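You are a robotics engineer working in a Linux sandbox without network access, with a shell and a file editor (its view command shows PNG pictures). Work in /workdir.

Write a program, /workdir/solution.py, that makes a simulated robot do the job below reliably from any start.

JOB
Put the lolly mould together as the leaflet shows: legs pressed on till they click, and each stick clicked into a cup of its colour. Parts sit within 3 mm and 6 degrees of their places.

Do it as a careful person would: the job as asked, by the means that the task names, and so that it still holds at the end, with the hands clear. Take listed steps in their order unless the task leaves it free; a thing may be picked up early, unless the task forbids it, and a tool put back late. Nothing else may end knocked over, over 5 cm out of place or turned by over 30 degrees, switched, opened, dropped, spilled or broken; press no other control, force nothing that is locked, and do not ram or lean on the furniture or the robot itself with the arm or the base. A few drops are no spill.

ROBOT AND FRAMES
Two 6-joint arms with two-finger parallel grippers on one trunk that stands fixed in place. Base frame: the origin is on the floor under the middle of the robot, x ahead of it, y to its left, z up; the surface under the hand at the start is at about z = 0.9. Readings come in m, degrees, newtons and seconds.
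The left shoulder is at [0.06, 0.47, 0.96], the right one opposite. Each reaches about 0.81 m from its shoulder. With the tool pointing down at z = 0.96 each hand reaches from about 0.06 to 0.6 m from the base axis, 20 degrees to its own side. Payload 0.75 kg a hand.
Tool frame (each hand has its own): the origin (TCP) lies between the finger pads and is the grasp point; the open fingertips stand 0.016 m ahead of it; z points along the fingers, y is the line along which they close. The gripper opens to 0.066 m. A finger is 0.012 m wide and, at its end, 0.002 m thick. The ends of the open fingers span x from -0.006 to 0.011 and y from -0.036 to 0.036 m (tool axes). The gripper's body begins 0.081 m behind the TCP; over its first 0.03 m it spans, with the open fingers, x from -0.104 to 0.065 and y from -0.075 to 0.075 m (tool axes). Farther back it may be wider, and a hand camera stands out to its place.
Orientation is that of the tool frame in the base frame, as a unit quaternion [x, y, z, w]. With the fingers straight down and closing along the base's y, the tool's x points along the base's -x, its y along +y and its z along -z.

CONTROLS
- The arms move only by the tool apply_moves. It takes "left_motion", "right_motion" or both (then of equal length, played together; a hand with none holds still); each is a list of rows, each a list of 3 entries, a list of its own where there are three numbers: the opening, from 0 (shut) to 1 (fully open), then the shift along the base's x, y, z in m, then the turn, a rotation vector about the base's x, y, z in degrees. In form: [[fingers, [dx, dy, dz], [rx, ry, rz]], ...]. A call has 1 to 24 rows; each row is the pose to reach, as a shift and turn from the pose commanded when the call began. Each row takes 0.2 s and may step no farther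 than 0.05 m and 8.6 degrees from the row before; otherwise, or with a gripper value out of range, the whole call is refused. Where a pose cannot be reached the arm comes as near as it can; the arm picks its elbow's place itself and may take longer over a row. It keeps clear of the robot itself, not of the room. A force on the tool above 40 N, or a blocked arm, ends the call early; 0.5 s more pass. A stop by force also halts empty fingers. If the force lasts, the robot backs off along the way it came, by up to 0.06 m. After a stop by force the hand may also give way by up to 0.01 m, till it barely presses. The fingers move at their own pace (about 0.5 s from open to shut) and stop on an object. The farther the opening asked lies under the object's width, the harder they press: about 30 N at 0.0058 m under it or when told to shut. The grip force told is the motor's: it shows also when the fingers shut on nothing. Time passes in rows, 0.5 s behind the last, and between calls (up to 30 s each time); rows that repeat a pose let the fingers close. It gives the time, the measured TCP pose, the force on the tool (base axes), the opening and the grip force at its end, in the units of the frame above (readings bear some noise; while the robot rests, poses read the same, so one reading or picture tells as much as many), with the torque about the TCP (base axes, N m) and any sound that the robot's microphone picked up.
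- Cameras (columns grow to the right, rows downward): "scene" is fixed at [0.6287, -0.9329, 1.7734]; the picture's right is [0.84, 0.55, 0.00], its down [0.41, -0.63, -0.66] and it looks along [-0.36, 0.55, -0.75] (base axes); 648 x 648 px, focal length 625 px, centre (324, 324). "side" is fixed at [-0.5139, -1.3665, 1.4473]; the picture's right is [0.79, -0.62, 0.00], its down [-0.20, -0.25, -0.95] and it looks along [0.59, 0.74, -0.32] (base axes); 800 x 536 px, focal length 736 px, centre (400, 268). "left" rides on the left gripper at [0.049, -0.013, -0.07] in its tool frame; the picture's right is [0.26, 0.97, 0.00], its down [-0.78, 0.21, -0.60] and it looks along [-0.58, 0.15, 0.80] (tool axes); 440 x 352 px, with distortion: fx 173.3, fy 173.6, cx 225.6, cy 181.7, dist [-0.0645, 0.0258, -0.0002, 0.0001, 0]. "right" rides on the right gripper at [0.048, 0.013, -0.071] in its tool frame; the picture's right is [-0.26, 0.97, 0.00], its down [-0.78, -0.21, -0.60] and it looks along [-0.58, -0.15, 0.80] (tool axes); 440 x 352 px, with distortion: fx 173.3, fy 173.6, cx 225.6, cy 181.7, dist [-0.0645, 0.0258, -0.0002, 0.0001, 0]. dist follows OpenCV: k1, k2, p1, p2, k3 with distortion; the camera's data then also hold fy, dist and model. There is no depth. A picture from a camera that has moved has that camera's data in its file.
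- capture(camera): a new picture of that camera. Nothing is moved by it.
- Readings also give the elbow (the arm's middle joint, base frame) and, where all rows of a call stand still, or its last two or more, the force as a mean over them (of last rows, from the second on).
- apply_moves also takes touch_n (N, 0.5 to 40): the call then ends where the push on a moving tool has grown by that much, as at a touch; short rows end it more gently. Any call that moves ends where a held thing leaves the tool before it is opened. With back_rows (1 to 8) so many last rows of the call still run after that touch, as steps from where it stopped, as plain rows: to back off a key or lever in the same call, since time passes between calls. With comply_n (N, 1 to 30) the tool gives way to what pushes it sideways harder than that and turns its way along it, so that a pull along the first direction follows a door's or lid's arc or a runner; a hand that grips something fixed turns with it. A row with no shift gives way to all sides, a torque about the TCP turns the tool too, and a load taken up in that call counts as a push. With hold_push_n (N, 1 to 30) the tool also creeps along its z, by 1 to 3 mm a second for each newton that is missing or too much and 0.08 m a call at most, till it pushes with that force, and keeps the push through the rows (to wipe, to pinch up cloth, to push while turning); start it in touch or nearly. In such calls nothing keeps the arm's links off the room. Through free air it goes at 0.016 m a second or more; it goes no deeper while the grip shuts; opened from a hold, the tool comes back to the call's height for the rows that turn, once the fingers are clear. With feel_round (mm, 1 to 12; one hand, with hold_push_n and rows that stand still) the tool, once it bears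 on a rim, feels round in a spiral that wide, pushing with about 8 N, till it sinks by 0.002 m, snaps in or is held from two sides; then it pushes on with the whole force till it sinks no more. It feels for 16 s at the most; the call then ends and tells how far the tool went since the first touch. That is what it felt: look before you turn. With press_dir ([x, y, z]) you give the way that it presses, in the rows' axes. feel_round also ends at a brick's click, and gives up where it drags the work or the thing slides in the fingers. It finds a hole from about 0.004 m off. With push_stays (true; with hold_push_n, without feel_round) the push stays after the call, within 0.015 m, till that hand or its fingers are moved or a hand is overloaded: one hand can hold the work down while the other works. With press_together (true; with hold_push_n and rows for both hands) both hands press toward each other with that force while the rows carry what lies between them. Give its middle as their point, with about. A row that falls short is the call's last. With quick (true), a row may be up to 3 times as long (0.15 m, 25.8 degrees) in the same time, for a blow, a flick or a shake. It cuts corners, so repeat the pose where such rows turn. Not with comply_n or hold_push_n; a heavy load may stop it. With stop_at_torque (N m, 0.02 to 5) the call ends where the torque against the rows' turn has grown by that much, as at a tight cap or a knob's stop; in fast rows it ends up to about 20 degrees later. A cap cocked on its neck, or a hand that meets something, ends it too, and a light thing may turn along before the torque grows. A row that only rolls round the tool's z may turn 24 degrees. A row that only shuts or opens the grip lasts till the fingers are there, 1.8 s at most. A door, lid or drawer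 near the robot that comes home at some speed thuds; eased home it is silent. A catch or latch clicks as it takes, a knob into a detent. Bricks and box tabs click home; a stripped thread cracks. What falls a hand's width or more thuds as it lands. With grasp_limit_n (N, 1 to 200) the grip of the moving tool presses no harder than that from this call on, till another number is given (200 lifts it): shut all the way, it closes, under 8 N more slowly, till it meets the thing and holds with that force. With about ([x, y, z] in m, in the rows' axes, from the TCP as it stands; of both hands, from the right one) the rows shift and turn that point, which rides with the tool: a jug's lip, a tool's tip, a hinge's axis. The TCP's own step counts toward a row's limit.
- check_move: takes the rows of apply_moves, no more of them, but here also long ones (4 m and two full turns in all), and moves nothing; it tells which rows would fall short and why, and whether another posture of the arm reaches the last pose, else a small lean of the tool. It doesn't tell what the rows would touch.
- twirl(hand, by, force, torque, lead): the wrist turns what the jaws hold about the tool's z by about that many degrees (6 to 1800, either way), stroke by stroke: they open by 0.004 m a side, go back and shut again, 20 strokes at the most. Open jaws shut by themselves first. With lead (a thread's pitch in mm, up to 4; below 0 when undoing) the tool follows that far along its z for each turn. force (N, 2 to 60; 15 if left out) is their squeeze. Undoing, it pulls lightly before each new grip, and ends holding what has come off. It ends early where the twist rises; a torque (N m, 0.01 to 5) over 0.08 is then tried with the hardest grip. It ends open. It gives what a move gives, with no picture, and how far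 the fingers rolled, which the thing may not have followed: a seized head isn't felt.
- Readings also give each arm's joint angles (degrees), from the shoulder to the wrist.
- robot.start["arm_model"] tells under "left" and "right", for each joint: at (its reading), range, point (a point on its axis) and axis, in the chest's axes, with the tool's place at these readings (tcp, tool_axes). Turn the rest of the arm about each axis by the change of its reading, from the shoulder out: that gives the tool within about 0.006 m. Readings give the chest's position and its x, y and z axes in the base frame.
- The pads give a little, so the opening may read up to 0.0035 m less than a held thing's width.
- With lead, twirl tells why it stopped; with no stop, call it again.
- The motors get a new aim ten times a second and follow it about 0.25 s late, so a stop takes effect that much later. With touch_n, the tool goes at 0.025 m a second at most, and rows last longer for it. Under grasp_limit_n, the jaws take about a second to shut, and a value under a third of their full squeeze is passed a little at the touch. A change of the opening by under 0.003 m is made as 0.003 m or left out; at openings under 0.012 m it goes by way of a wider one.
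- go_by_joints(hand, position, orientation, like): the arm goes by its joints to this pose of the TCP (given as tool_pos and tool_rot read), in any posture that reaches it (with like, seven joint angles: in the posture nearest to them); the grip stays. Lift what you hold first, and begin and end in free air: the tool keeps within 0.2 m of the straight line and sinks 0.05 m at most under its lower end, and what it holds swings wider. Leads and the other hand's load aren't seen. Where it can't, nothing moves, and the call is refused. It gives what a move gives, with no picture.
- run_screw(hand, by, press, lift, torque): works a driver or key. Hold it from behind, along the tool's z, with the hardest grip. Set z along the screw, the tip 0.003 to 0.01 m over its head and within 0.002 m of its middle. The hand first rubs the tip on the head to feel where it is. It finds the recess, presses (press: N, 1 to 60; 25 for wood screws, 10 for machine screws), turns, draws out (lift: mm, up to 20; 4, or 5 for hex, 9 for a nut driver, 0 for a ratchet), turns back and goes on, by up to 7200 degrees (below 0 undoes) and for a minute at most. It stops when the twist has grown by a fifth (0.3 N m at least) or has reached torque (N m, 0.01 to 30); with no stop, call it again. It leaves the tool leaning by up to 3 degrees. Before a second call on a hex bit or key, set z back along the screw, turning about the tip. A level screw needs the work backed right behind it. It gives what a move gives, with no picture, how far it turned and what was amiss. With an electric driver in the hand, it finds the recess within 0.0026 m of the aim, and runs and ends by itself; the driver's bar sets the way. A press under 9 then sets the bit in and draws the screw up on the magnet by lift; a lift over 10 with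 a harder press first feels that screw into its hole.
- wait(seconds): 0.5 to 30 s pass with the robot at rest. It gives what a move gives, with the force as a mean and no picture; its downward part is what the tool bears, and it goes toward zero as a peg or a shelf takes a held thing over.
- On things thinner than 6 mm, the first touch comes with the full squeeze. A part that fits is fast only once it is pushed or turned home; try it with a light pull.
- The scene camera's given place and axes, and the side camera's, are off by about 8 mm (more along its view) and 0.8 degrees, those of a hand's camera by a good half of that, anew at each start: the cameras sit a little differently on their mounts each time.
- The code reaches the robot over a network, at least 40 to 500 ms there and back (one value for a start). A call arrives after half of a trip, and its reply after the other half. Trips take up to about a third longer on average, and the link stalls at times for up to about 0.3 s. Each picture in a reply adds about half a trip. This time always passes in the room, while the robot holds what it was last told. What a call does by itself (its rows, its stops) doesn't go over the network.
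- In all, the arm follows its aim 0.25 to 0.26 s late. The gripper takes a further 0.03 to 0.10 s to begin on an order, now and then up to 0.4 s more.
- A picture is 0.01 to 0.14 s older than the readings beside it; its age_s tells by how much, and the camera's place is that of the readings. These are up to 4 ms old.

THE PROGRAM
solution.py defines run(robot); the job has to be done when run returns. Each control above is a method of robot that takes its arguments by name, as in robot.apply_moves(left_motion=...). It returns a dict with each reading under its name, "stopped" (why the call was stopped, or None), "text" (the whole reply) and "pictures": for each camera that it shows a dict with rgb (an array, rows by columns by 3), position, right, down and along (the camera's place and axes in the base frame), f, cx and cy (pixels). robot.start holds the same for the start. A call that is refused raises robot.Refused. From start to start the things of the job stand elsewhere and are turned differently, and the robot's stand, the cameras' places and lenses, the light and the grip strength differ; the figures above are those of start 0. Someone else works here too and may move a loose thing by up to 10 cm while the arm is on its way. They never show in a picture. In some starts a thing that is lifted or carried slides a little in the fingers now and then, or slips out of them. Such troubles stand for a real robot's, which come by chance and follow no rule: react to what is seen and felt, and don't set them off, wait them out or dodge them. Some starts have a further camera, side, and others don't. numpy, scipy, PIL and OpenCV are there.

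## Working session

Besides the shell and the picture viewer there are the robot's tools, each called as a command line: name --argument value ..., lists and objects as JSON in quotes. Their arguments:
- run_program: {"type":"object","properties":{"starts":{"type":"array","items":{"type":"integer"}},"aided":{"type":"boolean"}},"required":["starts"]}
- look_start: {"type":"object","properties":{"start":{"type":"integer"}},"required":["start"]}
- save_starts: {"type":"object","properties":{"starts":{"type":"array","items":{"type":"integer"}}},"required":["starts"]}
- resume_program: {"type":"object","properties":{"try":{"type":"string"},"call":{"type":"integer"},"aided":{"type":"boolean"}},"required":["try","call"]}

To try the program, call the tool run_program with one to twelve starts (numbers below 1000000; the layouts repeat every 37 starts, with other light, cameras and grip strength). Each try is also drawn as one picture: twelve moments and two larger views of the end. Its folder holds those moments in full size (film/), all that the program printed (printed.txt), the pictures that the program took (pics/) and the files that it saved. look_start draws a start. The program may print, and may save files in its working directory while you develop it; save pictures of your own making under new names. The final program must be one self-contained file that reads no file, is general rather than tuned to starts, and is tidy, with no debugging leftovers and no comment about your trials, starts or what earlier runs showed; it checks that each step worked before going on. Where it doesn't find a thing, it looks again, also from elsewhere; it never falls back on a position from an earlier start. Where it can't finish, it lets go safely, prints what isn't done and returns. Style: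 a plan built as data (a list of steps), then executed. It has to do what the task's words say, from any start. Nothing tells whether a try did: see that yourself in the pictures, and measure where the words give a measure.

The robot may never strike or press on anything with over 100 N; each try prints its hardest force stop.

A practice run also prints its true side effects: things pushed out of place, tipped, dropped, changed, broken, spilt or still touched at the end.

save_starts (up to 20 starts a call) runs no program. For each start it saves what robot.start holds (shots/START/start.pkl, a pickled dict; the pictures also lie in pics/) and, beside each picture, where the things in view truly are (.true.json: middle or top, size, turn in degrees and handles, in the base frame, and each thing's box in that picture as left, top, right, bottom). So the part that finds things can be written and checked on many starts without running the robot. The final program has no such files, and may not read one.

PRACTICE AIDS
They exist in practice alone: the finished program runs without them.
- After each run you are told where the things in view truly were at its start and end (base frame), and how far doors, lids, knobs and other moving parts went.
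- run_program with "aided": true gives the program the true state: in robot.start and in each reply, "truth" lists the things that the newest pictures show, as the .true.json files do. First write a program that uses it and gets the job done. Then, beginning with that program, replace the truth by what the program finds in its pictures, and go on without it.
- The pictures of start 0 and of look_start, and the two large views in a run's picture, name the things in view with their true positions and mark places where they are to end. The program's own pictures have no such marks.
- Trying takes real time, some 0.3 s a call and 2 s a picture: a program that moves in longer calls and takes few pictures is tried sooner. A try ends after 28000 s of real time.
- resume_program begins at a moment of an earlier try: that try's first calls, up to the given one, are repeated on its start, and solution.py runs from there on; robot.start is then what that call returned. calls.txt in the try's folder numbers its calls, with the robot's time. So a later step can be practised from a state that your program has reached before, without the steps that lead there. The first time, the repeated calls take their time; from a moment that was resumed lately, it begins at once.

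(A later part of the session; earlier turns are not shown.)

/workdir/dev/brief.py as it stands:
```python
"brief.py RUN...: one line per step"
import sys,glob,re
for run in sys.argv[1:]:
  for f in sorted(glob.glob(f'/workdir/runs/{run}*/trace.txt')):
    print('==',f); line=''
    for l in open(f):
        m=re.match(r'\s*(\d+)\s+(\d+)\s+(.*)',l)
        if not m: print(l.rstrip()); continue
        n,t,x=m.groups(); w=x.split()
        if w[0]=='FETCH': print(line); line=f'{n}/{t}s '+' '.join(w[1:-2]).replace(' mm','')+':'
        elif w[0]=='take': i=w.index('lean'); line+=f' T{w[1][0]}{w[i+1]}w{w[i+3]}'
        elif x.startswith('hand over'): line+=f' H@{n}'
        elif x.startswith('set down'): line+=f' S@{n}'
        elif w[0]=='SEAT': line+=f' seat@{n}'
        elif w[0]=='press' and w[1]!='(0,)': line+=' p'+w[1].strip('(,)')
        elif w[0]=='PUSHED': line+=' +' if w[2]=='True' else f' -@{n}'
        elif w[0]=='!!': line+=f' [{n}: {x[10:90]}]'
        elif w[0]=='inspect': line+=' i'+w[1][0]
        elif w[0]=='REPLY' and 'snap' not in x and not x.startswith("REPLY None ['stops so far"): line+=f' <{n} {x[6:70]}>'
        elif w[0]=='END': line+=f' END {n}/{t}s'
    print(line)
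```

```bash
cd /workdir/dev; python3 brief.py 010_start58 | cut -c1-330; awk '$1>=24 && $1<=90' /workdir/runs/010_start58/trace.txt | grep -v "glide\|missing\|off " | cut -c1-190 | head -80
```

```text
== /workdir/runs/010_start58/trace.txt
 il ir ir il il
11/31s leg at 146: Tr32w18 seat@17 p23 p27 +
28/62s leg at -146: Tl32w18 S@33 [35:   drop leg [ 366.8  316.2 1034.9]] <36 None ['heard: thud']> [37: a part has slipped out of the fingers] il
42/94s leg at -146: [42: no leg could be taken] ir ir ir ir
51/120s leg at -146: [51: no leg could be taken] ir ir ir ir ir ir
63/147s leg at -146: Tr22w18 seat@68 [68: no free way for the right arm]
69/162s leg at -146: seat@69 [69: no free way for the right arm]
70/165s leg at -146: seat@70 [73: the leg is not seen in the fingers]
75/176s leg at -146: seat@75 <76 None ['heard: thud, thud, thud, thud']> [77: the stand is not where it was] ir ir ir ir ir ir [91: the stand was not found] S@92 [94: the leg has slid in the fingers] S@94 END 100/233s
  24    57    press (23,) F [-0.6 -1.8 12.4] pos [ 434.5 -364.2  981. ]
  25    58    REPLY None ['heard: snap']
  25    58    press (27,) F [ 0.5 -0.8 24.6] pos [ 434.3 -365.   980.2]
  26    59    press (0,) F [-0.9 -0.2  0. ] pos [ 434.5 -364.9  980.5]
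  26    59   PUSHED leg True
  27    61    grip r gap 32.4 F [1.7 1.1 0. ]
  28    62 FETCH leg at -146 mm real 151
  28    62  take left leg lean 32 w 18 [337. 379. 906.]
  30    66    watch l bar 1.00/176/2.3 kit 1.00/118/2.1 leg 0.90/78/2.2 err [ 1.9 -3.9  0.2] [-8.9 -4.3 -2.3] 
  32    70    grip l gap 16.4 F [-1.  -1.1  5.3]
  33    72  set down [425.4   1.2 920.7]
  35    80 !! CHAOS    drop leg [ 366.8  316.2 1034.9]
  36    82    REPLY None ['heard: thud']
  37    86 !! FAILED a part has slipped out of the fingers
  38    88    grip l gap 0.0 F [ 6.4 -8.5  2.8]
  39    90    grip l gap 32.0 F [-2.1  2.9 -1.4]
  40    92  inspect left [424.8  -1.8 929.7]
  42    94    watch l kit 0.98/167/1.7 stand 0.93/116/0.5 bar 1.00/21/0.9 err [ 3.3 -2.2  0.6] [ -4.1 -12.6  -3.7] 
  42    94    search ['leg'] leg (array([306.2, 225.7]), array([-0.1,  1. , -0. ]))
  42    94 FETCH leg at -146 mm real 222
  42    94 !! FAILED no leg could be taken
  42    94  inspect right [ 563.7 -171.4  929.5]
  44   102    watch r  err [ 0.5 -0.9 -3. ] [-3.9 -2.4  0.3] 
  44   102    search ['leg'] None 
  44   102  inspect right [565.  -91.4 929.6]
  47   110    watch r kit 1.00/14/0.2 err [ 0.5 -0.8 -3. ] [-3.7 -2.3  0.2] 
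  47   110    search ['leg'] None 
  47   110  inspect right [ 562.5 -251.3  929.5]
  49   116    watch r  err [ 0.7 -0.7 -2.8] [-3.3 -3.   0.2] 
  49   116    search ['leg'] None 
  49   116  inspect right [ 643.8 -172.6  929.5]
  51   120    watch r  err [ 0.6 -0.8 -2.9] [-3.6 -2.7  0.2] 
  51   120    search ['leg'] leg (array([318.8, 230.6]), array([-0.1,  1. , -0. ]))
  51   120 FETCH leg at -146 mm real 281
  51   120 !! FAILED no leg could be taken
  51   120  inspect right [ 568.1 -184.   929.5]
  53   125    watch r  err [ 0.5 -0.8 -3. ] [-3.7 -2.4  0.4] 
  53   125    search ['leg'] None 
  53   125  inspect right [ 569.4 -104.   929.6]
  55   129    watch r kit 1.00/15/0.1 err [ 0.5 -0.8 -3. ] [-3.7 -2.3  0.4] 
  55   129    search ['leg'] None 
  55   129  inspect right [ 566.9 -264.   929.5]
  57   134    watch r  err [ 0.7 -0.7 -2.8] [-3.3 -3.   0.3] 
  57   134    search ['leg'] None 
  57   134  inspect right [ 648.1 -185.3  929.5]
  59   138    watch r  err [ 0.6 -0.8 -2.9] [-3.5 -2.7  0.3] 
  59   138    search ['leg'] None 
  59   138  inspect right [ 498.2 -182.9  929.6]
  61   142    watch r stand 0.90/128/0.4 kit 0.95/19/1.2 err [ 0.5 -0.8 -2.9] [-3.1 -2.8  0. ] 
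  61   142    search ['leg'] None 
  61   142  inspect right [ 493.  -255.   929.5]
  63   147    watch r stand 0.89/159/0.8 err [ 0.6 -0.7 -2.7] [-2.5 -3.1  1.1] 
  63   147    search ['leg'] leg (array([552.6, 106.3]), array([-0., -0.,  1.]))
  63   147 FETCH leg at -146 mm real 354
  63   147  take right leg lean 22 w 18 [ 438.3 -366.   902.8]
  65   154    watch r stand 1.00/69/1.2 leg 0.76/80/1.6 err [-0.  -0.6 -3.2] [-4.1  0.1  2.5] 
  67   157    grip r gap 16.4 F [0.9 0.1 3.1]
  68   159 SEAT leg at -146 mm
  68   159 !! FAILED no free way for the right arm
  69   162    grip r gap 16.4 F [ 1.6  0.  -5.4]
  69   162 FETCH leg at -146 mm real 379
  69   162 SEAT leg at -146 mm
  69   162 !! FAILED no free way for the right arm
  70   165    grip r gap 16.4 F [ 1.2  0.1 -3.9]
  70   165 FETCH leg at -146 mm real 386
  70   165 SEAT leg at -146 mm
  73   173    watch r bar 0.93/107/0.3 stand 0.14/59/3.0! kit 0.58/12/0.6! leg 0.55/93/4.6! err [ 0.9 -0.2 -3.3] [-2.  -3.9 -0.1]  held [-0. -0. -0.] [-0.1 -0.  -2.1]
  73   173 !! FAILED the leg is not seen in the fingers
  75   176    grip r gap 18.7 F [-2.3 -4.   3.2]
  75   176 FETCH leg at -146 mm real 416
  75   176 SEAT leg at -146 mm
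  76   179    REPLY None ['heard: thud, thud, thud, thud']
  77   179    watch r stand 0.00/91/0.0! kit 0.90/59/0.9 leg 0.80/86/2.3 err [ 0.3 -1.1 -3.1] [-5.  -0.9 -0.3]  held [ 0.6  8.2 -0.2] [-2.9 -0.2 -0.1]
  77   179 !! FAILED the stand is not where it was
  79   183    grip r gap 16.4 F [-2.6 -3.6 -4.2]
  79   183  inspect right [ 433.1 -221.   900. ]
  81   185    watch r kit 0.78/18/0.3 leg 0.89/84/0.5 err [ 0.3 -0.8 -2.5] [-3.7 -1.5  0.5]  held [ 0.6  7.9 -0.2] [-3.4 -0.3  0.5]
  81   185    search ['stand'] None 
  81   185  inspect right [ 513.1 -221.   900. ]
  83   190    watch r kit 0.56/16/0.6! leg 0.82/83/0.8 err [ 0.6 -0.7 -2.8] [-3.4 -2.5  0.5]  held [ 0.7  8.2 -0.3] [-3.5 -0.3 -0.4]
```

```bash
cd /workdir/dev; ls; wc -l src/*; ls ../runs | tail -20
```

```text
ba.py
ba2.py
ba3.py
ba_collect.py
brief.py
build.py
chaos.py
cmp.py
e1.py
exp1.py
explib.py
geo.py
grid.py
hook.py
lib.py
mock.py
mont.py
show.py
src
sub.py
t_bar.py
t_bar2.py
t_ctl.py
t_ctl2.py
t_ctl3.py
t_ctl4.py
t_ctl5.py
t_ctl6.py
t_cup.py
t_fing.py
t_fing2.py
t_fing3.py
t_fing4.py
t_held.py
t_loose.py
t_plan.py
t_play.py
t_sig.py
t_survey.py
t_top.py
t_top2.py
t_world.py
   107 src/a_base.py
   156 src/b_shapes.py
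    88 src/c_models.py
   120 src/d_view.py
   242 src/e_filter.py
    59 src/f_chain.py
   166 src/g_arm.py
   119 src/h_room.py
   366 src/i_world.py
   206 src/j_routes.py
   135 src/k_work.py
   241 src/l_run.py
  2005 total
003_start0
004_start0
004_start5
005_start0
005_start5
006_start5
007_start32
007_start5
008_start5
008_start62
009_start51
009_start60
009_start66
009_start73
010_start50
010_start58
010_start59
010_start70
```

```bash
cd /workdir/dev; cat src/i_world.py
```

```text
# ---------------------------------------------------------------- finding things

DOWN = pose(np.diag([-1.0, 1.0, -1.0]))

# The two rims (r, z in mm) on which a round part lies when it is on its side.
RIMS = {"cup": [((10.1, 3.6), (17.8, 64.6))], "leg": [((12, 4.8), (9.1, SHOULDER))],
        "stick": [((19.4, 55.2), (7.5, 91.8)), ((3.3, 1.5), (19.4, DISC))]}

# Where to look for parts, in the kit's frame (mm), and the part of the counter where they may be.
LOOKOUTS = [(60, 70), (-90, 70), (20, 190), (320, 20), (440, 160), (250, 130), (480, 20), (-60, -30), (120, -30), (570, 110)]
WORK_AREA = np.array([(-240, -110), (660, 245)])

# How far a thing may have moved unseen: as a rule, and now and then. Slides are in the tool's axes.
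SLIDES = [spread([0.1, 0.3, 0.1], [0.3, 0.05, 0.3]), spread([1.5, 8, 1.5], [5, 0.5, 5]), spread([3, 20, 3], [8, 1, 8])]
NUDGES = [spread(0.1, [0.2, 0.2, 0.1]), spread([3, 3, 8], [7, 7, 2])]
DRAGS = [spread([0, 0, 0.05], [0.2, 0.2, 0]), spread([0, 0, 1.5], [5, 5, 0])]


def leaning(heading, lean):
    """The tool's turn with its fingers leaning from straight down toward a heading."""
    return at(yaw=heading) @ pose(rot([0, -lean, 0])) @ DOWN


def tipped(kind, tilt):
    """A round part with its top tipped toward x and its middle over the origin, touching the ground."""
    R = rot([0, tilt, 0])
    lowest = min(z * np.cos(tilt) - r * np.sin(tilt) for r, z in PROFILES[kind]) * MM
    return pose(R, -(R @ [0, 0, 45 * MM]) * [1, 1, 0] - lowest * UP)


def lying(kind):
    return [tipped(kind, np.pi / 2 - np.arctan2(r1 - r0, z1 - z0)) for (r0, z0), (r1, z1) in RIMS[kind]]


def rest_poses(kind, propped=False):
    """The ways in which a part can rest at the origin: on a level surface, or propped against something."""
    if kind == "bar":
        return [at(yaw=yaw * DEG) for yaw in range(-180, 0, 5)]
    if propped:
        return [at(yaw=yaw) @ tipped(kind, tilt) for tilt in np.arange(0, 181, 18) * DEG
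                for yaw in np.linspace(0, 2 * np.pi, 1 + int(20 * np.sin(tilt)), endpoint=False)]
    return [np.eye(4)] * (kind != "stick") + [at(yaw=yaw * DEG) @ T for T in lying(kind) for yaw in range(0, 360, 15)]


def in_work_area(spot, margin=0):
    return (spot > WORK_AREA[0] - margin).all() and (spot < WORK_AREA[1] + margin).all()


def far_from(spot, others):
    return all(np.hypot(*np.subtract(spot, other)) > 45 for other in others)


def grid(xs, ys, step):
    return np.array([(x, y, 0.0) for x in np.arange(xs[0], xs[1] + step / 2, step) for y in np.arange(ys[0], ys[1] + step / 2, step)])


class World:
    """The robot's picture of its work, and the looking that keeps it true."""

    def __init__(self, robot):
        self.estimate = Estimate()
        self.arms = self.left, self.right = [Arm(robot, self.estimate, hand) for hand in HANDS]
        self.left.pair = self.right.pair = self.arms
        self.kit = Body(self.estimate, "kit", kit_shapes())
        self.surroundings = Body(self.estimate, "surroundings", surrounding_shapes())
        self.stand = Body(self.estimate, "stand", stand_shapes())
        kinds = [("bar", None), ("leg", None), ("leg", None)] + [(k, c) for k in ("stick", "cup") for c in COLOURS * 2]
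        self.parts = [Body(self.estimate, kind, part_shapes(kind, colour), colour) for kind, colour in kinds]
        self.bar = self.parts[0]
        self.seated = set()
        self.lost = {}          # things that are to be looked for, each with the point where it last was
        self.hints = []         # colours that have shown without a part to explain them, each with its spot
        self.setbacks = []      # tool poses at which the present step has gone wrong

    def bodies(self):
        return [body for body in [self.left.tool, self.right.tool, self.kit, self.surroundings, self.stand] + self.parts if body.known]

    def room(self, *without):
        return Room([(body, body.pose) for body in self.bodies() if body not in without])

    def other(self, arm):
        return self.right if arm is self.left else self.left

    def lose(self, body):
        self.lost[body] = carry(body.pose, body.middle)
        body.known = False

    def join(self, leg, x):
        """A leg that has clicked onto the peg at x (mm) counts as a piece of the stand."""
        self.parts.remove(leg)
        self.stand.reshape(self.stand.shapes + [Lathe([(r, z + STAND_FLOOR) for r, z in PROFILES["leg"]], (x, 0), "pale")])

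    def in_kit(self, point):
        """A point's place on the level, in the kit's frame (mm)."""
        return carry(inverse(self.kit.pose), point)[:2] / MM

    def ground(self, point):
        """The height of what a thing would rest on at this point."""
        x, y = self.in_kit(point)
        if abs(x) < 210 and -31 < y < 153:
            return TABLE + (KIT_TOP if y > 31 else KIT_PLATE) * MM
        x, y, _ = np.abs(carry(inverse(self.stand.pose), point) / MM)
        return TABLE + (STAND_FLOOR * MM if self.stand.known and x < 165 and y < 42 else 0)

    # ------------------------------------------------------------ getting about

    def travel(self, arm, goal):
        """Goes to a pose by a free way."""
        if not self.try_travel(arm, goal):
            raise Failed(f"no free way for the {arm.hand} arm")

    def try_travel(self, arm, goal):
        path = free_path(arm, self.room(arm.tool, arm.held), goal) if arm.miss(goal) > 2 * MM else []
        if path:
            arm.follow(path)
            if arm.held:
                arm.held.loosen(spread([0.3, 2, 0.3], [1.5, 0.2, 1.5]), PINCH)
        return path is not None

    def park(self, arm):
        if arm.side * arm.tool.pose[1, 3] < 0.28 or arm.tool.pose[2, 3] < TABLE + 0.2:
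            self.travel(arm, at(0.27, 0.33 * arm.side, TABLE + 0.24) @ leaning(-0.5 * arm.side, 0.15))

    def make_way(self, arm, goal):
        """Takes the other hand away if it is near the pose where this one is to work, or on the wrong side of it."""
        other, along = self.other(arm), [(0, 0, 0), (0, 0, -0.15)]
        apart = carry(other.tool.pose, along)[:, None, :2] - carry(goal, along)[:, :2]
        if np.linalg.norm(apart, axis=2).min() < 0.28 or (other.side * apart[..., 1]).min() < 0.1:
            self.park(other)

    def face(self, arm, point, distance, slant=0):
        """Goes where the camera has the point ahead of the fingers, which lean by about slant. Tells whether it could."""
        radial = np.arctan2(*(point - arm.chain.shoulder)[1::-1])
        options = list(product(radial * np.array([0, 0.5, 1, 1.4]), np.arange(-10, 56, 13) * DEG, (1, 1.2, 1.45)))
        sight = unit(np.array([-0.15, 0.05 * arm.side, 1]))
        tools = np.array([at(*point) @ leaning(heading, lean) @ at(*(-arm.camera.local[:3, 3] - sight * distance * scale))
                          for heading, lean, scale in options])
        angles, margin = arm.chain.solve(tools)
        costs = strain(angles, margin) + [(heading - radial * bool(slant)) ** 2 + ((lean - slant) / (25 * DEG)) ** 2 + 8 * (scale - 1)
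                                          for heading, lean, scale in options]
        room = self.room(arm.tool, arm.held)
        if not arm.held:
            arm.opening = FULL_GAP
        for _ in range(4):
            _, i = cheapest(costs, lambda i: crowding(room.arm_gap(arm, tools[i], FULL_GAP, angles[i], arm.held), 55 * MM), 40)
            if i is None or self.try_travel(arm, tools[i]):
                return i is not None
            costs[i] = np.inf
        return False

    def inspect(self, arm, point, distance=0.24):
        """Goes to look at a point; gives the picture, or None if there is no place to look from."""
        self.make_way(arm, at(*point) @ DOWN)
        return self.look(arm) if self.face(arm, point, distance) else None

    # ------------------------------------------------------------ single pictures

    def fit(self, view, arm, body, limit=30):
        return fit(view, arm.camera, body, self.bodies(), limit)

    def track(self, view, arm, body):
        """Lays a body on a picture, allowing for ever larger motions till it suits well; keeps the best fit."""
        mover, slacks, pivot = body, NUDGES, carry(body.local, body.middle)
        if isinstance(body.parent, Tool):
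            slacks, pivot = SLIDES, PINCH
        elif body is self.stand or body in self.seated:
            mover, slacks, pivot = self.stand, DRAGS, None
        start = kept = self.estimate.saved()
        best = None
        for level, sigma in enumerate(slacks):
            self.estimate.restore(start)
            mover.loosen(sigma, pivot)
            result = self.fit(view, arm, body, 30 + 15 * level)
            if best is None or result and result.hits > 24 and result.merit > (best.merit if best else 0) + 6 + result.count / 12:
                best, kept = result, self.estimate.saved()
            if best.count < 24 or best and best.score > 0.85 and best.surprise < 3.5:
                break
        self.estimate.restore(kept)
        view.fits[body] = best
        return best

    def look(self, arm, *parts):
        """Takes a picture and lays on it the large things, which tell where the camera is, the held part and some others."""
        view = arm.capture()
        large = [body for body in (self.bar, self.stand, self.kit) if body.known and not isinstance(body.parent, Tool)]
        large.sort(key=lambda body: -Outline(view, arm.camera, body, self.bodies()).count)
        for body in large + [arm.held] + list(parts):
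            if body is self.kit or body is self.bar and body.parent is self.kit and body not in parts:
                view.fits[body] = self.fit(view, arm, body)
            elif body and body not in view.fits:
                self.track(view, arm, body)
        return view

    def colouring(self, view, arm, part):
        """The share of a coloured part that is in sight, and the share of that which has its colour."""
        points = part.middle + (part.points - part.middle) * [0.6, 0.6, 0.92]
        index = in_sight(view, arm.camera, part, points, [body for body in self.bodies() if body is not part])
        pixels = view.project(carry(inverse(arm.camera.pose) @ part.pose, points[index]))
        return len(index) / len(points), view.shows(part.colour, pixels) if len(index) else 0.0

    def unexplained(self, view, arm, colour):
        """Where the picture shows a colour outside the known parts."""
        mask = np.uint8(view.masks[colour])
        for part in self.parts:
            seen = carry(inverse(arm.camera.pose) @ part.pose, part.points)
            if part.known and part.colour == colour and seen[:, 2].min() > 0.01:
                hull = cv2.convexHull(np.int32(view.project(seen)))
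                cv2.polylines(cv2.fillConvexPoly(mask, hull, 0), [hull], True, 0, 5)
        return mask

    def likeliest(self, view, arm, body, seeds, span):
        """The few poses that suit a picture best, of those that lie up to span from the seeds on the level."""
        ranked = []
        for seed in seeds:
            body.put(None, seed, spread(0, 0))
            outline = Outline(view, arm.camera, body, [self.left.tool, self.right.tool], spacing=4)
            if outline.count >= 12:
                some = slice(None, None, max(1, outline.count // 50))
                shifts = grid((-span, span), (-span, span), 2 * np.linalg.norm(seed[:3, 3] - arm.camera.pose[:3, 3]) / view.focal[0])
                pixels = view.project(carry(outline.to_camera, outline.points[some] + shifts[:, None]))
                scores = view.agreement(pixels, outline.normals[some], outline.looks[some], 1.2) * outline.count / (outline.count + 15)
                ranked.append((scores.max(), shifted(seed, shifts[scores.argmax()])))
        return [T for _, T in sorted(ranked, key=lambda pair: -pair[0])[:6 + len(seeds) // 40]]

    def search(self, view, arm, seeds, span, sigma, suits=lambda body, result: result.score > 0.72):
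        """Looks for one of some missing bodies, each given with its seeds. Notes the one that suits best, if any."""
        saved, best = self.estimate.saved(), (0, None)
        for body in seeds:
            before = body.parent, body.anchor, False
            for T in self.likeliest(view, arm, body, seeds[body], span):
                body.put(None, T, sigma, pivot=carry(T, body.middle))
                result = self.fit(view, arm, body, limit=8)
                if result and result.hits >= MIN_HITS[body.kind] and result.merit > best[0] and suits(body, result):
                    best = (result.merit, body, T, self.estimate.saved())
                self.estimate.restore(saved)
            self.estimate.restore(saved)
            body.parent, body.anchor, body.known = before
        if best[1]:
            _, body, T, saved = best
            body.parent, body.anchor, body.known = None, T, True
            self.estimate.restore(saved)
        return best[1]

    def search_near(self, view, arm, parts, points, span, propped, patch=None):
        """Looks for a loose part round some points, in each way that it can rest. A coloured one has to fill a patch of pixels."""
        def suits(part, result):
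            if not in_work_area(self.in_kit(carry(part.pose, part.middle))):
                return False
            if propped and (result.hits < 35 or props.gap(part, part.pose, False) > 10 * MM):
                return False
            if part.colour:
                visible, coloured = self.colouring(view, arm, part)
                return visible > 0.6 and coloured > 0.82 and self.unexplained(view, arm, part.colour)[patch].mean() < 0.13
            return result.score > 0.72
        props = self.room(self.left.tool, self.right.tool, self.surroundings)
        places = [at(point[0], point[1], self.ground(point)) for point in points]
        seeds = {part: [place @ rest for place in places for rest in rest_poses(part.kind, propped)] for part in parts}
        sigma = spread(8, [15, 15, 12]) if propped else spread([2.5, 2.5, 8], [15, 15, 1.5])
        return self.search(view, arm, seeds, span, sigma, suits)

    def fill_kit(self, view, arm):
        """Notes which parts stand in the kit's own places."""
        places = [("leg", at(x * MM, y * MM, KIT_PLATE * MM)) for x, y in KIT_LEGS]
        places += [(kind, at(x * MM, y * MM, KIT_SOCKET * MM)) for kind, y in KIT_ROWS.items() for x in KIT_SLOTS]
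        for kind, place in places:
            T = self.kit.pose @ place
            if any(part.known and np.linalg.norm(part.pose[:3, 3] - T[:3, 3]) < 15 * MM for part in self.parts):
                continue
            pixels = view.project(carry(inverse(arm.camera.pose) @ T, np.outer(np.linspace(55, 75, 5) * MM, UP)))
            colour = None if kind == "leg" else max(COLOURS, key=lambda c: view.shows(c, pixels))
            part = next((p for p in self.parts if not p.known and (p.kind, p.colour) == (kind, colour)), None)
            if part:
                saved = self.estimate.saved()
                part.put(self.kit, place, spread(0.7, [0.5, 0.5, 0.3]))
                visible, coloured = self.colouring(view, arm, part) if colour else (0, 0)
                result = self.fit(view, arm, part)
                if not (visible > 0.45 and coloured > 0.7 and result.score > 0.4 if colour else result and result.hits >= MIN_HITS[kind]):
                    part.known = False
                    self.estimate.restore(saved)

    def patches(self, view, arm, colour):
        """The unexplained patches of a colour over the work area: their pixels, and the points that they show."""
        _, labels, stats, middles = cv2.connectedComponentsWithStats(self.unexplained(view, arm, colour))
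        eye = arm.camera.pose[:3, 3]
        for label in 1 + np.argsort(-stats[1:, cv2.CC_STAT_AREA])[:12]:
            ray = arm.camera.pose[:3, :3] @ view.rays(middles[label])
            depth = (TABLE + 30 * MM - eye[2]) / min(ray[2], -1e-3)
            if stats[label, cv2.CC_STAT_AREA] * (depth / view.focal[0] / MM) ** 2 > 250 and in_work_area(self.in_kit(eye + ray * depth), 20):
                yield labels == label, eye + ray * depth

    def scan(self, view, arm, propped=False):
        """Looks through a picture for the missing parts: in the kit, and wherever their colours show."""
        self.fill_kit(view, arm)
        for colour in COLOURS:
            for patch, point in self.patches(view, arm, colour):
                missing = {part.kind: part for part in self.parts if not part.known and part.colour == colour}.values()
                near = np.linalg.norm(point - arm.camera.pose[:3, 3]) < 0.38
                if missing and not (near and any(self.search_near(view, arm, missing, [point], 30 * MM, tilted, patch)
                                                 for tilted in (False, True)[:1 + propped])):
                    self.hints.append((colour, self.in_kit(point)))

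    # ------------------------------------------------------------ looking round

    def find_large(self, arm, body, middle, height):
        """Finds the bar or the stand, which lie across the robot's front, somewhere round a point."""
        for dx, dy in ((0, 0), (0.08, 0), (-0.05, 0.08), (-0.05, -0.08), (0.12, 0.08), (0.12, -0.08)):
            point = np.array([middle[0] + dx, middle[1] + dy, TABLE])
            view = self.inspect(arm, point, 0.32)
            seeds = [at(x, y, height, yaw * DEG) for x, y, _ in grid((-0.1, 0.1), (-0.08, 0.08), 0.1) + point
                     for yaw in range(-126, -53, 4)]
            if view and self.search(view, arm, {body: seeds}, 0.055, spread([0.1, 0.1, 4], [20, 20, 0.3])):
                return view
        raise Failed(f"the {body} was not found")

    def find_kit(self):
        """Finds the kit by the bar that lies in it, and notes what stands in it."""
        arm = self.left
        view = self.find_large(arm, self.bar, (0.37, 0.17), TABLE + KIT_BED * MM)
        self.kit.put(None, at(*self.bar.pose[:2, 3], TABLE, yaw_of(self.bar.pose)), spread([0.05, 0.05, 4], [20, 20, 0.2]))
        self.bar.put(self.kit, at(z=KIT_BED * MM), spread([0.1, 0.1, 0.2], [1, 0.7, 0.2]))
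        self.surroundings.put(self.kit, np.eye(4), spread(0, 0))
        self.fit(view, arm, self.bar, limit=6)
        self.fit(view, arm, self.kit)
        self.scan(view, arm)

    def survey(self):
        """Finds the kit, the stand and the parts, as far as they are not known or have been lost."""
        if not self.kit.known:
            self.find_kit()
        if not self.stand.known:
            fresh = self.stand not in self.lost
            view = self.find_large(self.right, self.stand, self.lost.get(self.stand, carry(self.kit.pose, [0.41, 0.05, 0])), TABLE)
            self.lost.pop(self.stand, None)
            if fresh:
                self.scan(view, self.right)
                self.hunt(self.parts, LOOKOUTS, False)
        for part in list(self.lost):
            self.find(part, self.lost.pop(part))

    def hunt(self, wanted, lookouts, propped):
        """Looks from place to place till the wanted parts are found; first where their colours have shown."""
        visited = []
        while not all(part.known for part in wanted):
            colours = {part.colour for part in wanted if not part.known}
            spots = [spot for colour, spot in self.hints if colour in colours and far_from(spot, [
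                self.in_kit(carry(part.pose, part.middle)) for part in self.parts if part.known and part.colour == colour])]
            spot = next((spot for spot in spots + list(lookouts) if far_from(spot, visited)), None)
            if spot is None:
                break
            visited.append(spot)
            arm, point = self.left if spot[0] < 220 else self.right, carry(self.kit.pose, np.r_[spot, 30] * MM)
            view = self.inspect(arm, point)
            if view:
                self.scan(view, arm, propped)
                for part in wanted:
                    if propped and not part.colour and not part.known:
                        self.search_near(view, arm, [part], point + grid((-0.08, 0.08), (-0.08, 0.08), 0.08), 42 * MM, part is self.bar)
        self.hints = []

    def find(self, part, point):
        """Looks for a part that has been moved or has fallen: near a point, round about it, then all over."""
        spot = self.in_kit(point)
        around = [spot + shift for shift in ((0, 0), (-80, 0), (80, 0), (0, 80), (0, -70))]
        self.hunt([part], around + sorted(LOOKOUTS, key=lambda lookout: np.hypot(*(lookout - spot))), True)
```

```bash
cd /workdir/dev; cat src/j_routes.py src/k_work.py
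```

```text
# ---------------------------------------------------------------- grips and routes

SLACK = 7 * MM                          # between each open finger and the part
APPROACH = 45 * MM                      # the last, straight piece of the way to a grip
LIFT = 28 * MM                          # a part is lifted straight up by this much
OVERHEAD = 95 * MM                      # and by this much to pass over the others


class Grip:
    """A way to hold a part: the tool's pose in the part's frame, with the copies that the part's symmetry gives."""

    def __init__(self, kind, tool, width, cost=0.0, seats=True):
        self.spins = np.array([at(yaw=spin * DEG) for spin in range(0, 360, 180 if kind == "bar" else 15)])
        self.tool, self.tools, self.width, self.cost, self.seats = tool, self.spins @ tool, width, cost, seats
        self.span = min(width + 2 * SLACK, FULL_GAP)


def grips(kind, leans, width, height, x=0, heading=0, best=32, cost=0.0, seats=True):
    return [Grip(kind, at(x * MM, 0, height * MM) @ leaning(heading * DEG, lean * DEG) @ at(*-PINCH), width * MM,
                 cost + min(((lean - best) / 18) ** 2, 4 + abs(lean) / 30), seats) for lean in leans]


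UPRIGHT, SIDEWAYS = (10, 22, 32, 42, 50, 57), (-68, -58, 66, 74, 90, -90)
GRIPS = {
    "leg": grips("leg", UPRIGHT + SIDEWAYS, 18, 70),
    "cup": grips("cup", UPRIGHT + SIDEWAYS, 36, 73),
    "stick": (grips("stick", UPRIGHT, 15, 83) + grips("stick", SIDEWAYS[:4], 15, 83, cost=3)
              + grips("stick", (50, 60, 70, 85, 107, -107), 38.8, 53.8, best=60, seats=False)
              + grips("stick", (75, 90, 107, 125, -90, -107, -125), 6.4, 28, best=100, cost=1, seats=False)),
    "bar": (grips("bar", (0, 15, 25, 35, 45), 48, 5, best=25) + grips("bar", (28, 34, 40), 48, 5, x=-44, best=25, cost=3)
            + [grip for x in (-88, 88) for grip in grips("bar", (-12, 0, 12, 24), 14, 8.5, x, 90, best=5, seats=False)]),
}
PASSED_ON = ("stick", "bar")            # the parts that have room for both hands

# Where a part may be set down on its way, in the kit's frame (mm).
STANDING_SPOTS = ([(115, 0, KIT_PLATE), (150, 0, KIT_PLATE), (186, 60, KIT_TOP), (186, 90, KIT_TOP), (175, -52, 0), (225, -45, 0)]
                  + list(product((240, 280, 320, 360), (-25, 5, 45, 85, 125), (0,))))
LYING_SPOTS = [(135, 0, KIT_PLATE), (280, -15, 0), (330, -15, 0), (270, 60, 0)]
BAR_SPOTS = [(0, 0, KIT_BED), (50, 0, KIT_BED), (400, -40, 0)]


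class Route:
    """The first leg of a part's way to its seat: which arm takes it and how, and where it then goes."""

    def __init__(self, cost=np.inf, arm=None, grip=None, spin=None, then=None, spot=None):
        self.cost, self.arm, self.grip, self.spin, self.then, self.spot = cost, arm, grip, spin, then, spot


def best_of(routes):
    return min(routes, key=lambda route: route.cost, default=Route())


class Planner:
    """Finds how a part can get to its seat: directly, from hand to hand, or by way of a free spot."""

    def __init__(self, world, part, support, seat, seating):
        self.world, self.part, self.support, self.seat, self.seating = world, part, support, seat, seating
        self.room = world.room(part, world.left.tool, world.right.tool)
        self.leeway = isinstance(part.parent, Tool)     # a grip that is already made is not given up lightly
        self.handover = lru_cache(maxsize=None)(self.handover)
        self.relays = lru_cache(maxsize=None)(self.relays)

    @cached_property
    def seat_costs(self):
        costs = {grip: grip.cost + self.fitting(grip)[0] for grip in GRIPS[self.part.kind] if grip.seats}
        return {grip: cost for grip, cost in costs.items() if cost < np.inf}

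    def vagueness(self, grip, spin):
        """How uncertain the seat's place will be, as the right hand's camera sees it just before the part goes in."""
        world, (height, _) = self.world, self.seating.halts[-1]
        place = raised(self.seat, height * MM) @ spin
        camera = SimpleNamespace(pose=place @ grip.tool @ world.right.camera.local)
        screens = [SimpleNamespace(**vars(body), pose=T) for body, T in ((self.part, place), (hand_with(grip.width), place @ grip.tool))]
        info = np.diag(spread(1, 4) ** -2)
        for body in {world.stand, self.support, self.support.parent or world.stand}:
            gains = Outline(world.right.lens, camera, body, screens + [world.stand, *world.seated]).gains() @ adjoint(pose(t=self.seat[:3, 3]))
            info = info + gains.T @ gains / 0.5 ** 2 / np.sqrt(max(1, len(gains) / 12))
        return np.sqrt(np.linalg.inv(info).diagonal()[3:5].sum())

    def fitting(self, grip):
        """As station, for the seat."""
        def unseen(spin):
            return min(12, (self.vagueness(grip, spin) / (self.seating.vague * MM)) ** 2) if self.seating.vague else 0
        return self.station(self.world.right, grip, self.seat, self.seating.halts[0][0] * MM, extra=unseen)

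    def station(self, arm, grip, place, rise=LIFT, limit=np.inf, extra=lambda spin: 0):
        """The cost of taking or leaving the part at a place with a grip, and the index of the grip's best copy."""
        tools = place @ grip.tools
        stages = np.array([raised(tools, 4 * MM), backed(tools, APPROACH), raised(tools, rise)])
        angles, margin = arm.chain.solve(stages)
        costs = strain(angles, margin + self.leeway * 5 * DEG).max(0) + 3 * (arm.chain.solve(raised(tools, OVERHEAD))[1] < 0)
        for setback in self.world.setbacks:
            costs = costs + 5 * (np.linalg.norm((tools - setback)[:, :3] * [1, 1, 1, 15], axis=(1, 2)) < 0.4)

        def crowded(i):
            cost = 0
            for k in range(3):
                cost = max(cost, crowding(self.room.arm_gap(arm, stages[k, i], grip.span, angles[k, i]), leeway=self.leeway * 5 * MM))
                if cost == np.inf:
                    return cost
            return cost + extra(grip.spins[i])
        return cheapest(np.where(costs < limit, costs, np.inf), crowded, 24)

    def pick(self, arm, onward, place, then):
        """The best grip for an arm at a place, given what each grip costs from there on."""
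        best = Route()
        for grip in sorted(onward, key=onward.get):
            cost, i = self.station(arm, grip, place, limit=best.cost - onward[grip])
            if cost + onward[grip] < best.cost:
                best = Route(cost + onward[grip], arm, grip, grip.spins[i], then)
        return best

    def handover(self, given):
        """For the left hand's grip: the cost, the part's pose in the air, and the right hand's grip with its spin."""
        world, part = self.world, self.part
        giver = Room([(hand_with(given.width + SLACK), given.tool)])
        takes = [(cost + crowding(giver.gap(hand_with(grip.span), spin @ grip.tool, False), 20 * MM), grip, spin)
                 for grip, cost in self.seat_costs.items() for spin in grip.spins]
        takes = sorted((take for take in takes if take[0] < np.inf), key=lambda take: take[0])[:16]
        if not takes:
            return np.inf, None, None, None
        tilts = [pose(rot([a * DEG, b * DEG, 0])) for a, b in ((0, 0), (20, 0), (-20, 0), (0, 20), (0, -20), (-40, 0), (-30, -25))]
        options = list(product(world.kit.pose[0, 3] + np.array([0.03, 0.08]), (-0.07, 0, 0.07), (0.07, 0.11, 0.15),
                               tilts[:1] if part.kind == "bar" else tilts, range(0, 360, 15)))
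        places = np.array([at(x, y, TABLE + z) @ tilt @ at(yaw=yaw * DEG) for x, y, z, tilt, yaw in options])
        left_angles, margin = world.left.chain.solve(np.array([places @ given.tool, backed(places @ given.tool, APPROACH)]))
        costs = strain(left_angles, margin).max(0) + 10 * (places[:, 2, 3] - TABLE) + 4 * (1 - places[:, 2, 2])
        order = np.argsort(costs)[:500]
        tools = places[order, None] @ np.array([spin @ grip.tool for _, grip, spin in takes])
        angles, margin = world.right.chain.solve(np.array([tools, backed(tools, APPROACH)]))
        costs = strain(angles, margin).max(0) + costs[order, None] + [cost for cost, _, _ in takes]
        which, costs = costs.argmin(1), costs.min(1)

        def crowded(i):
            place, j = places[order[i]], which[i]
            return crowding(min(self.room.gap(part, place), self.room.arm_gap(world.right, tools[i, j], FULL_GAP, angles[0, i, j]),
                                self.room.arm_gap(world.left, place @ given.tool, FULL_GAP, left_angles[0, order[i]])), 35 * MM)
        cost, i = cheapest(costs, crowded, 80)
        return (np.inf, None, None, None) if i is None else (cost, places[order[i]], *takes[which[i]][1:])

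    def onward(self, place):
        """The best route from a place that does without setting the part down."""
        route = self.pick(self.world.right, self.seat_costs, place, "seat")
        if route.cost > 4 and self.part.kind in PASSED_ON:
            reached = [grip for grip in GRIPS[self.part.kind]
                       if not grip.seats and self.station(self.world.left, grip, place)[0] < np.inf]
            costs = {grip: 4 + grip.cost + self.handover(grip)[0] for grip in reached}
            route = best_of([route, self.pick(self.world.left, costs, place, "hand over")])
        return route

    def spots(self, upright):
        """Free places to set the part down, each with a cost for the risk that it tips or rolls off."""
        kit, kind = self.world.kit.pose, self.part.kind
        if kind == "bar":
            spots = [(1.0, at(x * MM, y * MM, z * MM)) for x, y, z in BAR_SPOTS if upright]
        elif upright:
            spots = [(0.0, at(x * MM, KIT_ROWS[kind] * MM, KIT_SOCKET * MM)) for x in KIT_SLOTS[-2:] if kind == "cup"]
            spots += [(1 + max(0, -y / 20), at(x * MM, y * MM, z * MM)) for x, y, z in STANDING_SPOTS if kind != "stick"]
        else:
            spots = [(1.0, at(x * MM, y * MM, z * MM, yaw * DEG) @ lying(kind)[0]) for x, y, z in LYING_SPOTS for yaw in range(0, 360, 45)]
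        others = self.world.room(self.part, self.world.left.tool, self.world.right.tool, self.world.kit)
        wanted = (12 if kind == "bar" else 30) * MM
        spots = [(cost + crowding(others.gap(self.part, kit @ spot, False), wanted), kit @ spot) for cost, spot in spots]
        return sorted((spot for spot in spots if spot[0] < np.inf), key=lambda spot: spot[0])

    def relays(self, upright):
        """The free spots, each with the cost of going on from it."""
        return sorted(((cost + self.onward(spot).cost, spot) for cost, spot in self.spots(upright)), key=lambda spot: spot[0])

    def set_down(self, arm, grip_costs, spots):
        """The best grip and spot for an arm to leave the part."""
        best = Route()
        for cost, spot in spots:
            if cost + min(grip_costs.values()) < best.cost:
                route = self.pick(arm, {grip: cost + extra for grip, extra in grip_costs.items()}, spot, "set down")
                if route.cost < best.cost:
                    best, route.spot = route, spot @ route.spin
        return best

    def from_rest(self):
        """The best route for the part from where it is."""
        place = self.part.pose
        best = self.onward(place)
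        for upright, arm in product((True, False), self.world.arms):
            if best.cost > (7 if upright and self.part.kind != "bar" else 25) and self.spots(upright):
                picks = {grip: self.station(arm, grip, place) for grip in GRIPS[self.part.kind]}
                costs = {grip: 4 + grip.cost + cost for grip, (cost, _) in picks.items() if cost < np.inf}
                route = self.set_down(arm, costs, self.relays(upright)) if costs else Route()
                if route.cost < best.cost:
                    best, route.spin = route, route.grip.spins[picks[route.grip][1]]
        return best

    def from_hand(self, arm):
        """The best route for the part as an arm holds it."""
        grip, best = arm.hold, Route()
        if arm is self.world.right and grip.seats:
            cost, i = self.fitting(grip)
            best = best if i is None else Route(cost, arm, grip, grip.spins[i], "seat")
        elif arm is self.world.left and self.part.kind in PASSED_ON:
            best = Route(self.handover(grip)[0], arm, grip, None, "hand over")
        for upright in (True, False):
            if best.cost == np.inf:
                best = self.set_down(arm, {grip: 0}, self.relays(upright))
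        return best


# ---------------------------------------------------------------- handling parts

class Hands:
    """Taking, passing on and putting down."""

    def __init__(self, world):
        self.world = world
        self.doubted = None     # a part that has had its look from close by, and is trusted if the next one fails too
        self.aim = np.eye(4)    # the tool pose at which a part was last to be taken or left

    def above_ground(self, arm, T):
        """The tool pose T, raised as far as it takes to keep the fingertips off the ground."""
        lowest = carry(T, hand_with(max(arm.gap, arm.opening)).points)[:, 2].min()
        return raised(T, max(0, self.world.ground(T[:3, 3]) + 2 * MM - lowest))

    def sight(self, arm, part):
        """Makes sure of a part that the hand is about to take. One that was just found anew may stay unseen."""
        view = self.world.look(arm, part)
        trusted = part is self.doubted and (not part.colour or self.world.colouring(view, arm, part)[1] > 0.75)
        if not view.fits[part] and view.fits[part].count > 24 and not trusted:
            self.doubted = part
            if part is not self.world.other(arm).held:
                self.world.lose(part)
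            raise Failed(f"the {part} is not where it was")

    def close_on(self, arm, part, grip, spin):
        """Brings the open fingers round a part and shuts them."""
        def goal():
            return self.above_ground(arm, part.pose @ spin @ grip.tool)
        arm.opening = grip.span
        self.world.travel(arm, backed(goal(), APPROACH))
        for _ in range(3):
            self.sight(arm, part)
            if arm.miss(backed(goal(), APPROACH)) < 9 * MM:
                break
            self.world.travel(arm, backed(goal(), APPROACH))
        self.doubted = None
        if arm.miss(backed(goal(), APPROACH)) > 3 * MM:
            arm.glide(backed(goal(), 0.7 * APPROACH), goal())
        else:
            arm.glide(goal())
        arm.settle(goal(), 3 * MM)
        arm.grip(0)
        if not max(grip.width - 6 * MM, 1.5 * MM) < arm.gap < grip.width + 3 * MM:
            self.let_go(arm, grip)
            part.loosen(spread(2, 2))
            raise Failed(f"the fingers missed the {part}")

    def attach(self, arm, part, grip, spin):
        """Notes that the hand has the part, centred between the fingers and flat against them."""
        local = inverse(arm.tool.pose) @ part.pose @ spin
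        pinch = carry(grip.tool, PINCH)
        pivot = carry(local, pinch) * [1, 0, 1]
        R = turn_onto(local[:3, :3] @ grip.tool[:3, 1], np.eye(3)[1]) @ local[:3, :3]
        part.put(arm.tool, pose(R, pivot - R @ pinch), spread([1.5, 3, 1.5], [2.5, 0.6, 2.5]), pivot)
        arm.held, arm.hold = part, grip

    def let_go(self, arm, grip):
        arm.held = None
        arm.grip(grip.span)
        arm.glide(backed(arm.tool.pose, APPROACH), pace=15 * MM)

    def take(self, arm, part, grip, spin):
        self.aim = part.pose @ spin @ grip.tool
        self.world.make_way(arm, self.aim)
        self.close_on(arm, part, grip, spin)
        self.attach(arm, part, grip, spin)
        arm.glide(raised(arm.tool.pose, LIFT), pace=9 * MM)

    def check_hold(self, arm, *parts):
        """Looks at the held part and some others; gives the picture. A part that has slid far needs a new plan."""
        view = self.world.look(arm, *parts)
        part, grip = arm.held, arm.hold
        actual = inverse(part.local)
        pinch, planned = carry(actual, PINCH), carry(grip.tool, PINCH)
        tilt = angle_between(actual[2, :3], grip.tool[2, :3])
        if np.linalg.norm(pinch - planned) > 9 * MM or tilt > 10 * DEG:
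            arm.hold = Grip(part.kind, actual, grip.width, seats=grip.seats)
            raise Failed(f"the {part} has slid in the fingers")
        return view

    def hand_over(self, planner):
        left, right = self.world.arms
        part, given = left.held, left.hold
        _, place, grip, spin = planner.handover(given)
        self.world.make_way(left, place @ given.tool)
        self.world.travel(left, place @ inverse(part.local))
        self.check_hold(left)
        self.close_on(right, part, grip, spin)
        self.attach(right, part, grip, spin)
        self.let_go(left, given)
        self.world.park(left)

    def line_up(self, arm, target, height, tolerance, look):
        """Holds the part at a height (mm) over its place, till it is seen to be within a tolerance (mm) of that."""
        part = arm.held
        look()
        for attempt in range(6):
            beside, above, tilt = part.off(target())
            if max(beside + 0.01 * tilt, (abs(above - height * MM) - 2 * MM) / 2) < tolerance * MM * (1 + attempt / 6):
                break
            arm.glide(carrying(arm, target(), height), pace=8 * MM)
            if beside > 6 * MM:
                look()

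    def set_down(self, arm, spot):
        part, self.aim = arm.held, spot @ arm.hold.tool
        self.world.make_way(arm, self.aim)
        self.world.travel(arm, carrying(arm, spot, 30))
        self.line_up(arm, lambda: spot, 30, 8, lambda: self.check_hold(arm))
        goal = self.above_ground(arm, carrying(arm, spot, -1))
        arm.glide(raised(goal, 14 * MM), goal, pace=7 * MM)
        arm.settle(goal, 3 * MM)
        part.put(None, at(*(part.pose - spot)[:2, 3]) @ spot, spread([1, 1, 5], [3, 3, 0.5]))
        self.let_go(arm, arm.hold)

    def sort_out(self):
        """After a trouble: notes what has slipped out, and gets each hand clear of what it was at."""
        for arm in self.world.arms:
            if arm.held:
                arm.held, part = None, arm.held
                arm.grip(0)
                if arm.gap > 1.5 * MM:
                    arm.held = part
                else:
                    self.world.lose(part)
            if not arm.held and arm.opening == 0:
                self.let_go(arm, arm.hold)


def carrying(arm, place, height):
    """The tool's pose with the held part at a height (mm) over a place."""
    return raised(place, height * MM) @ inverse(arm.held.local)
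```

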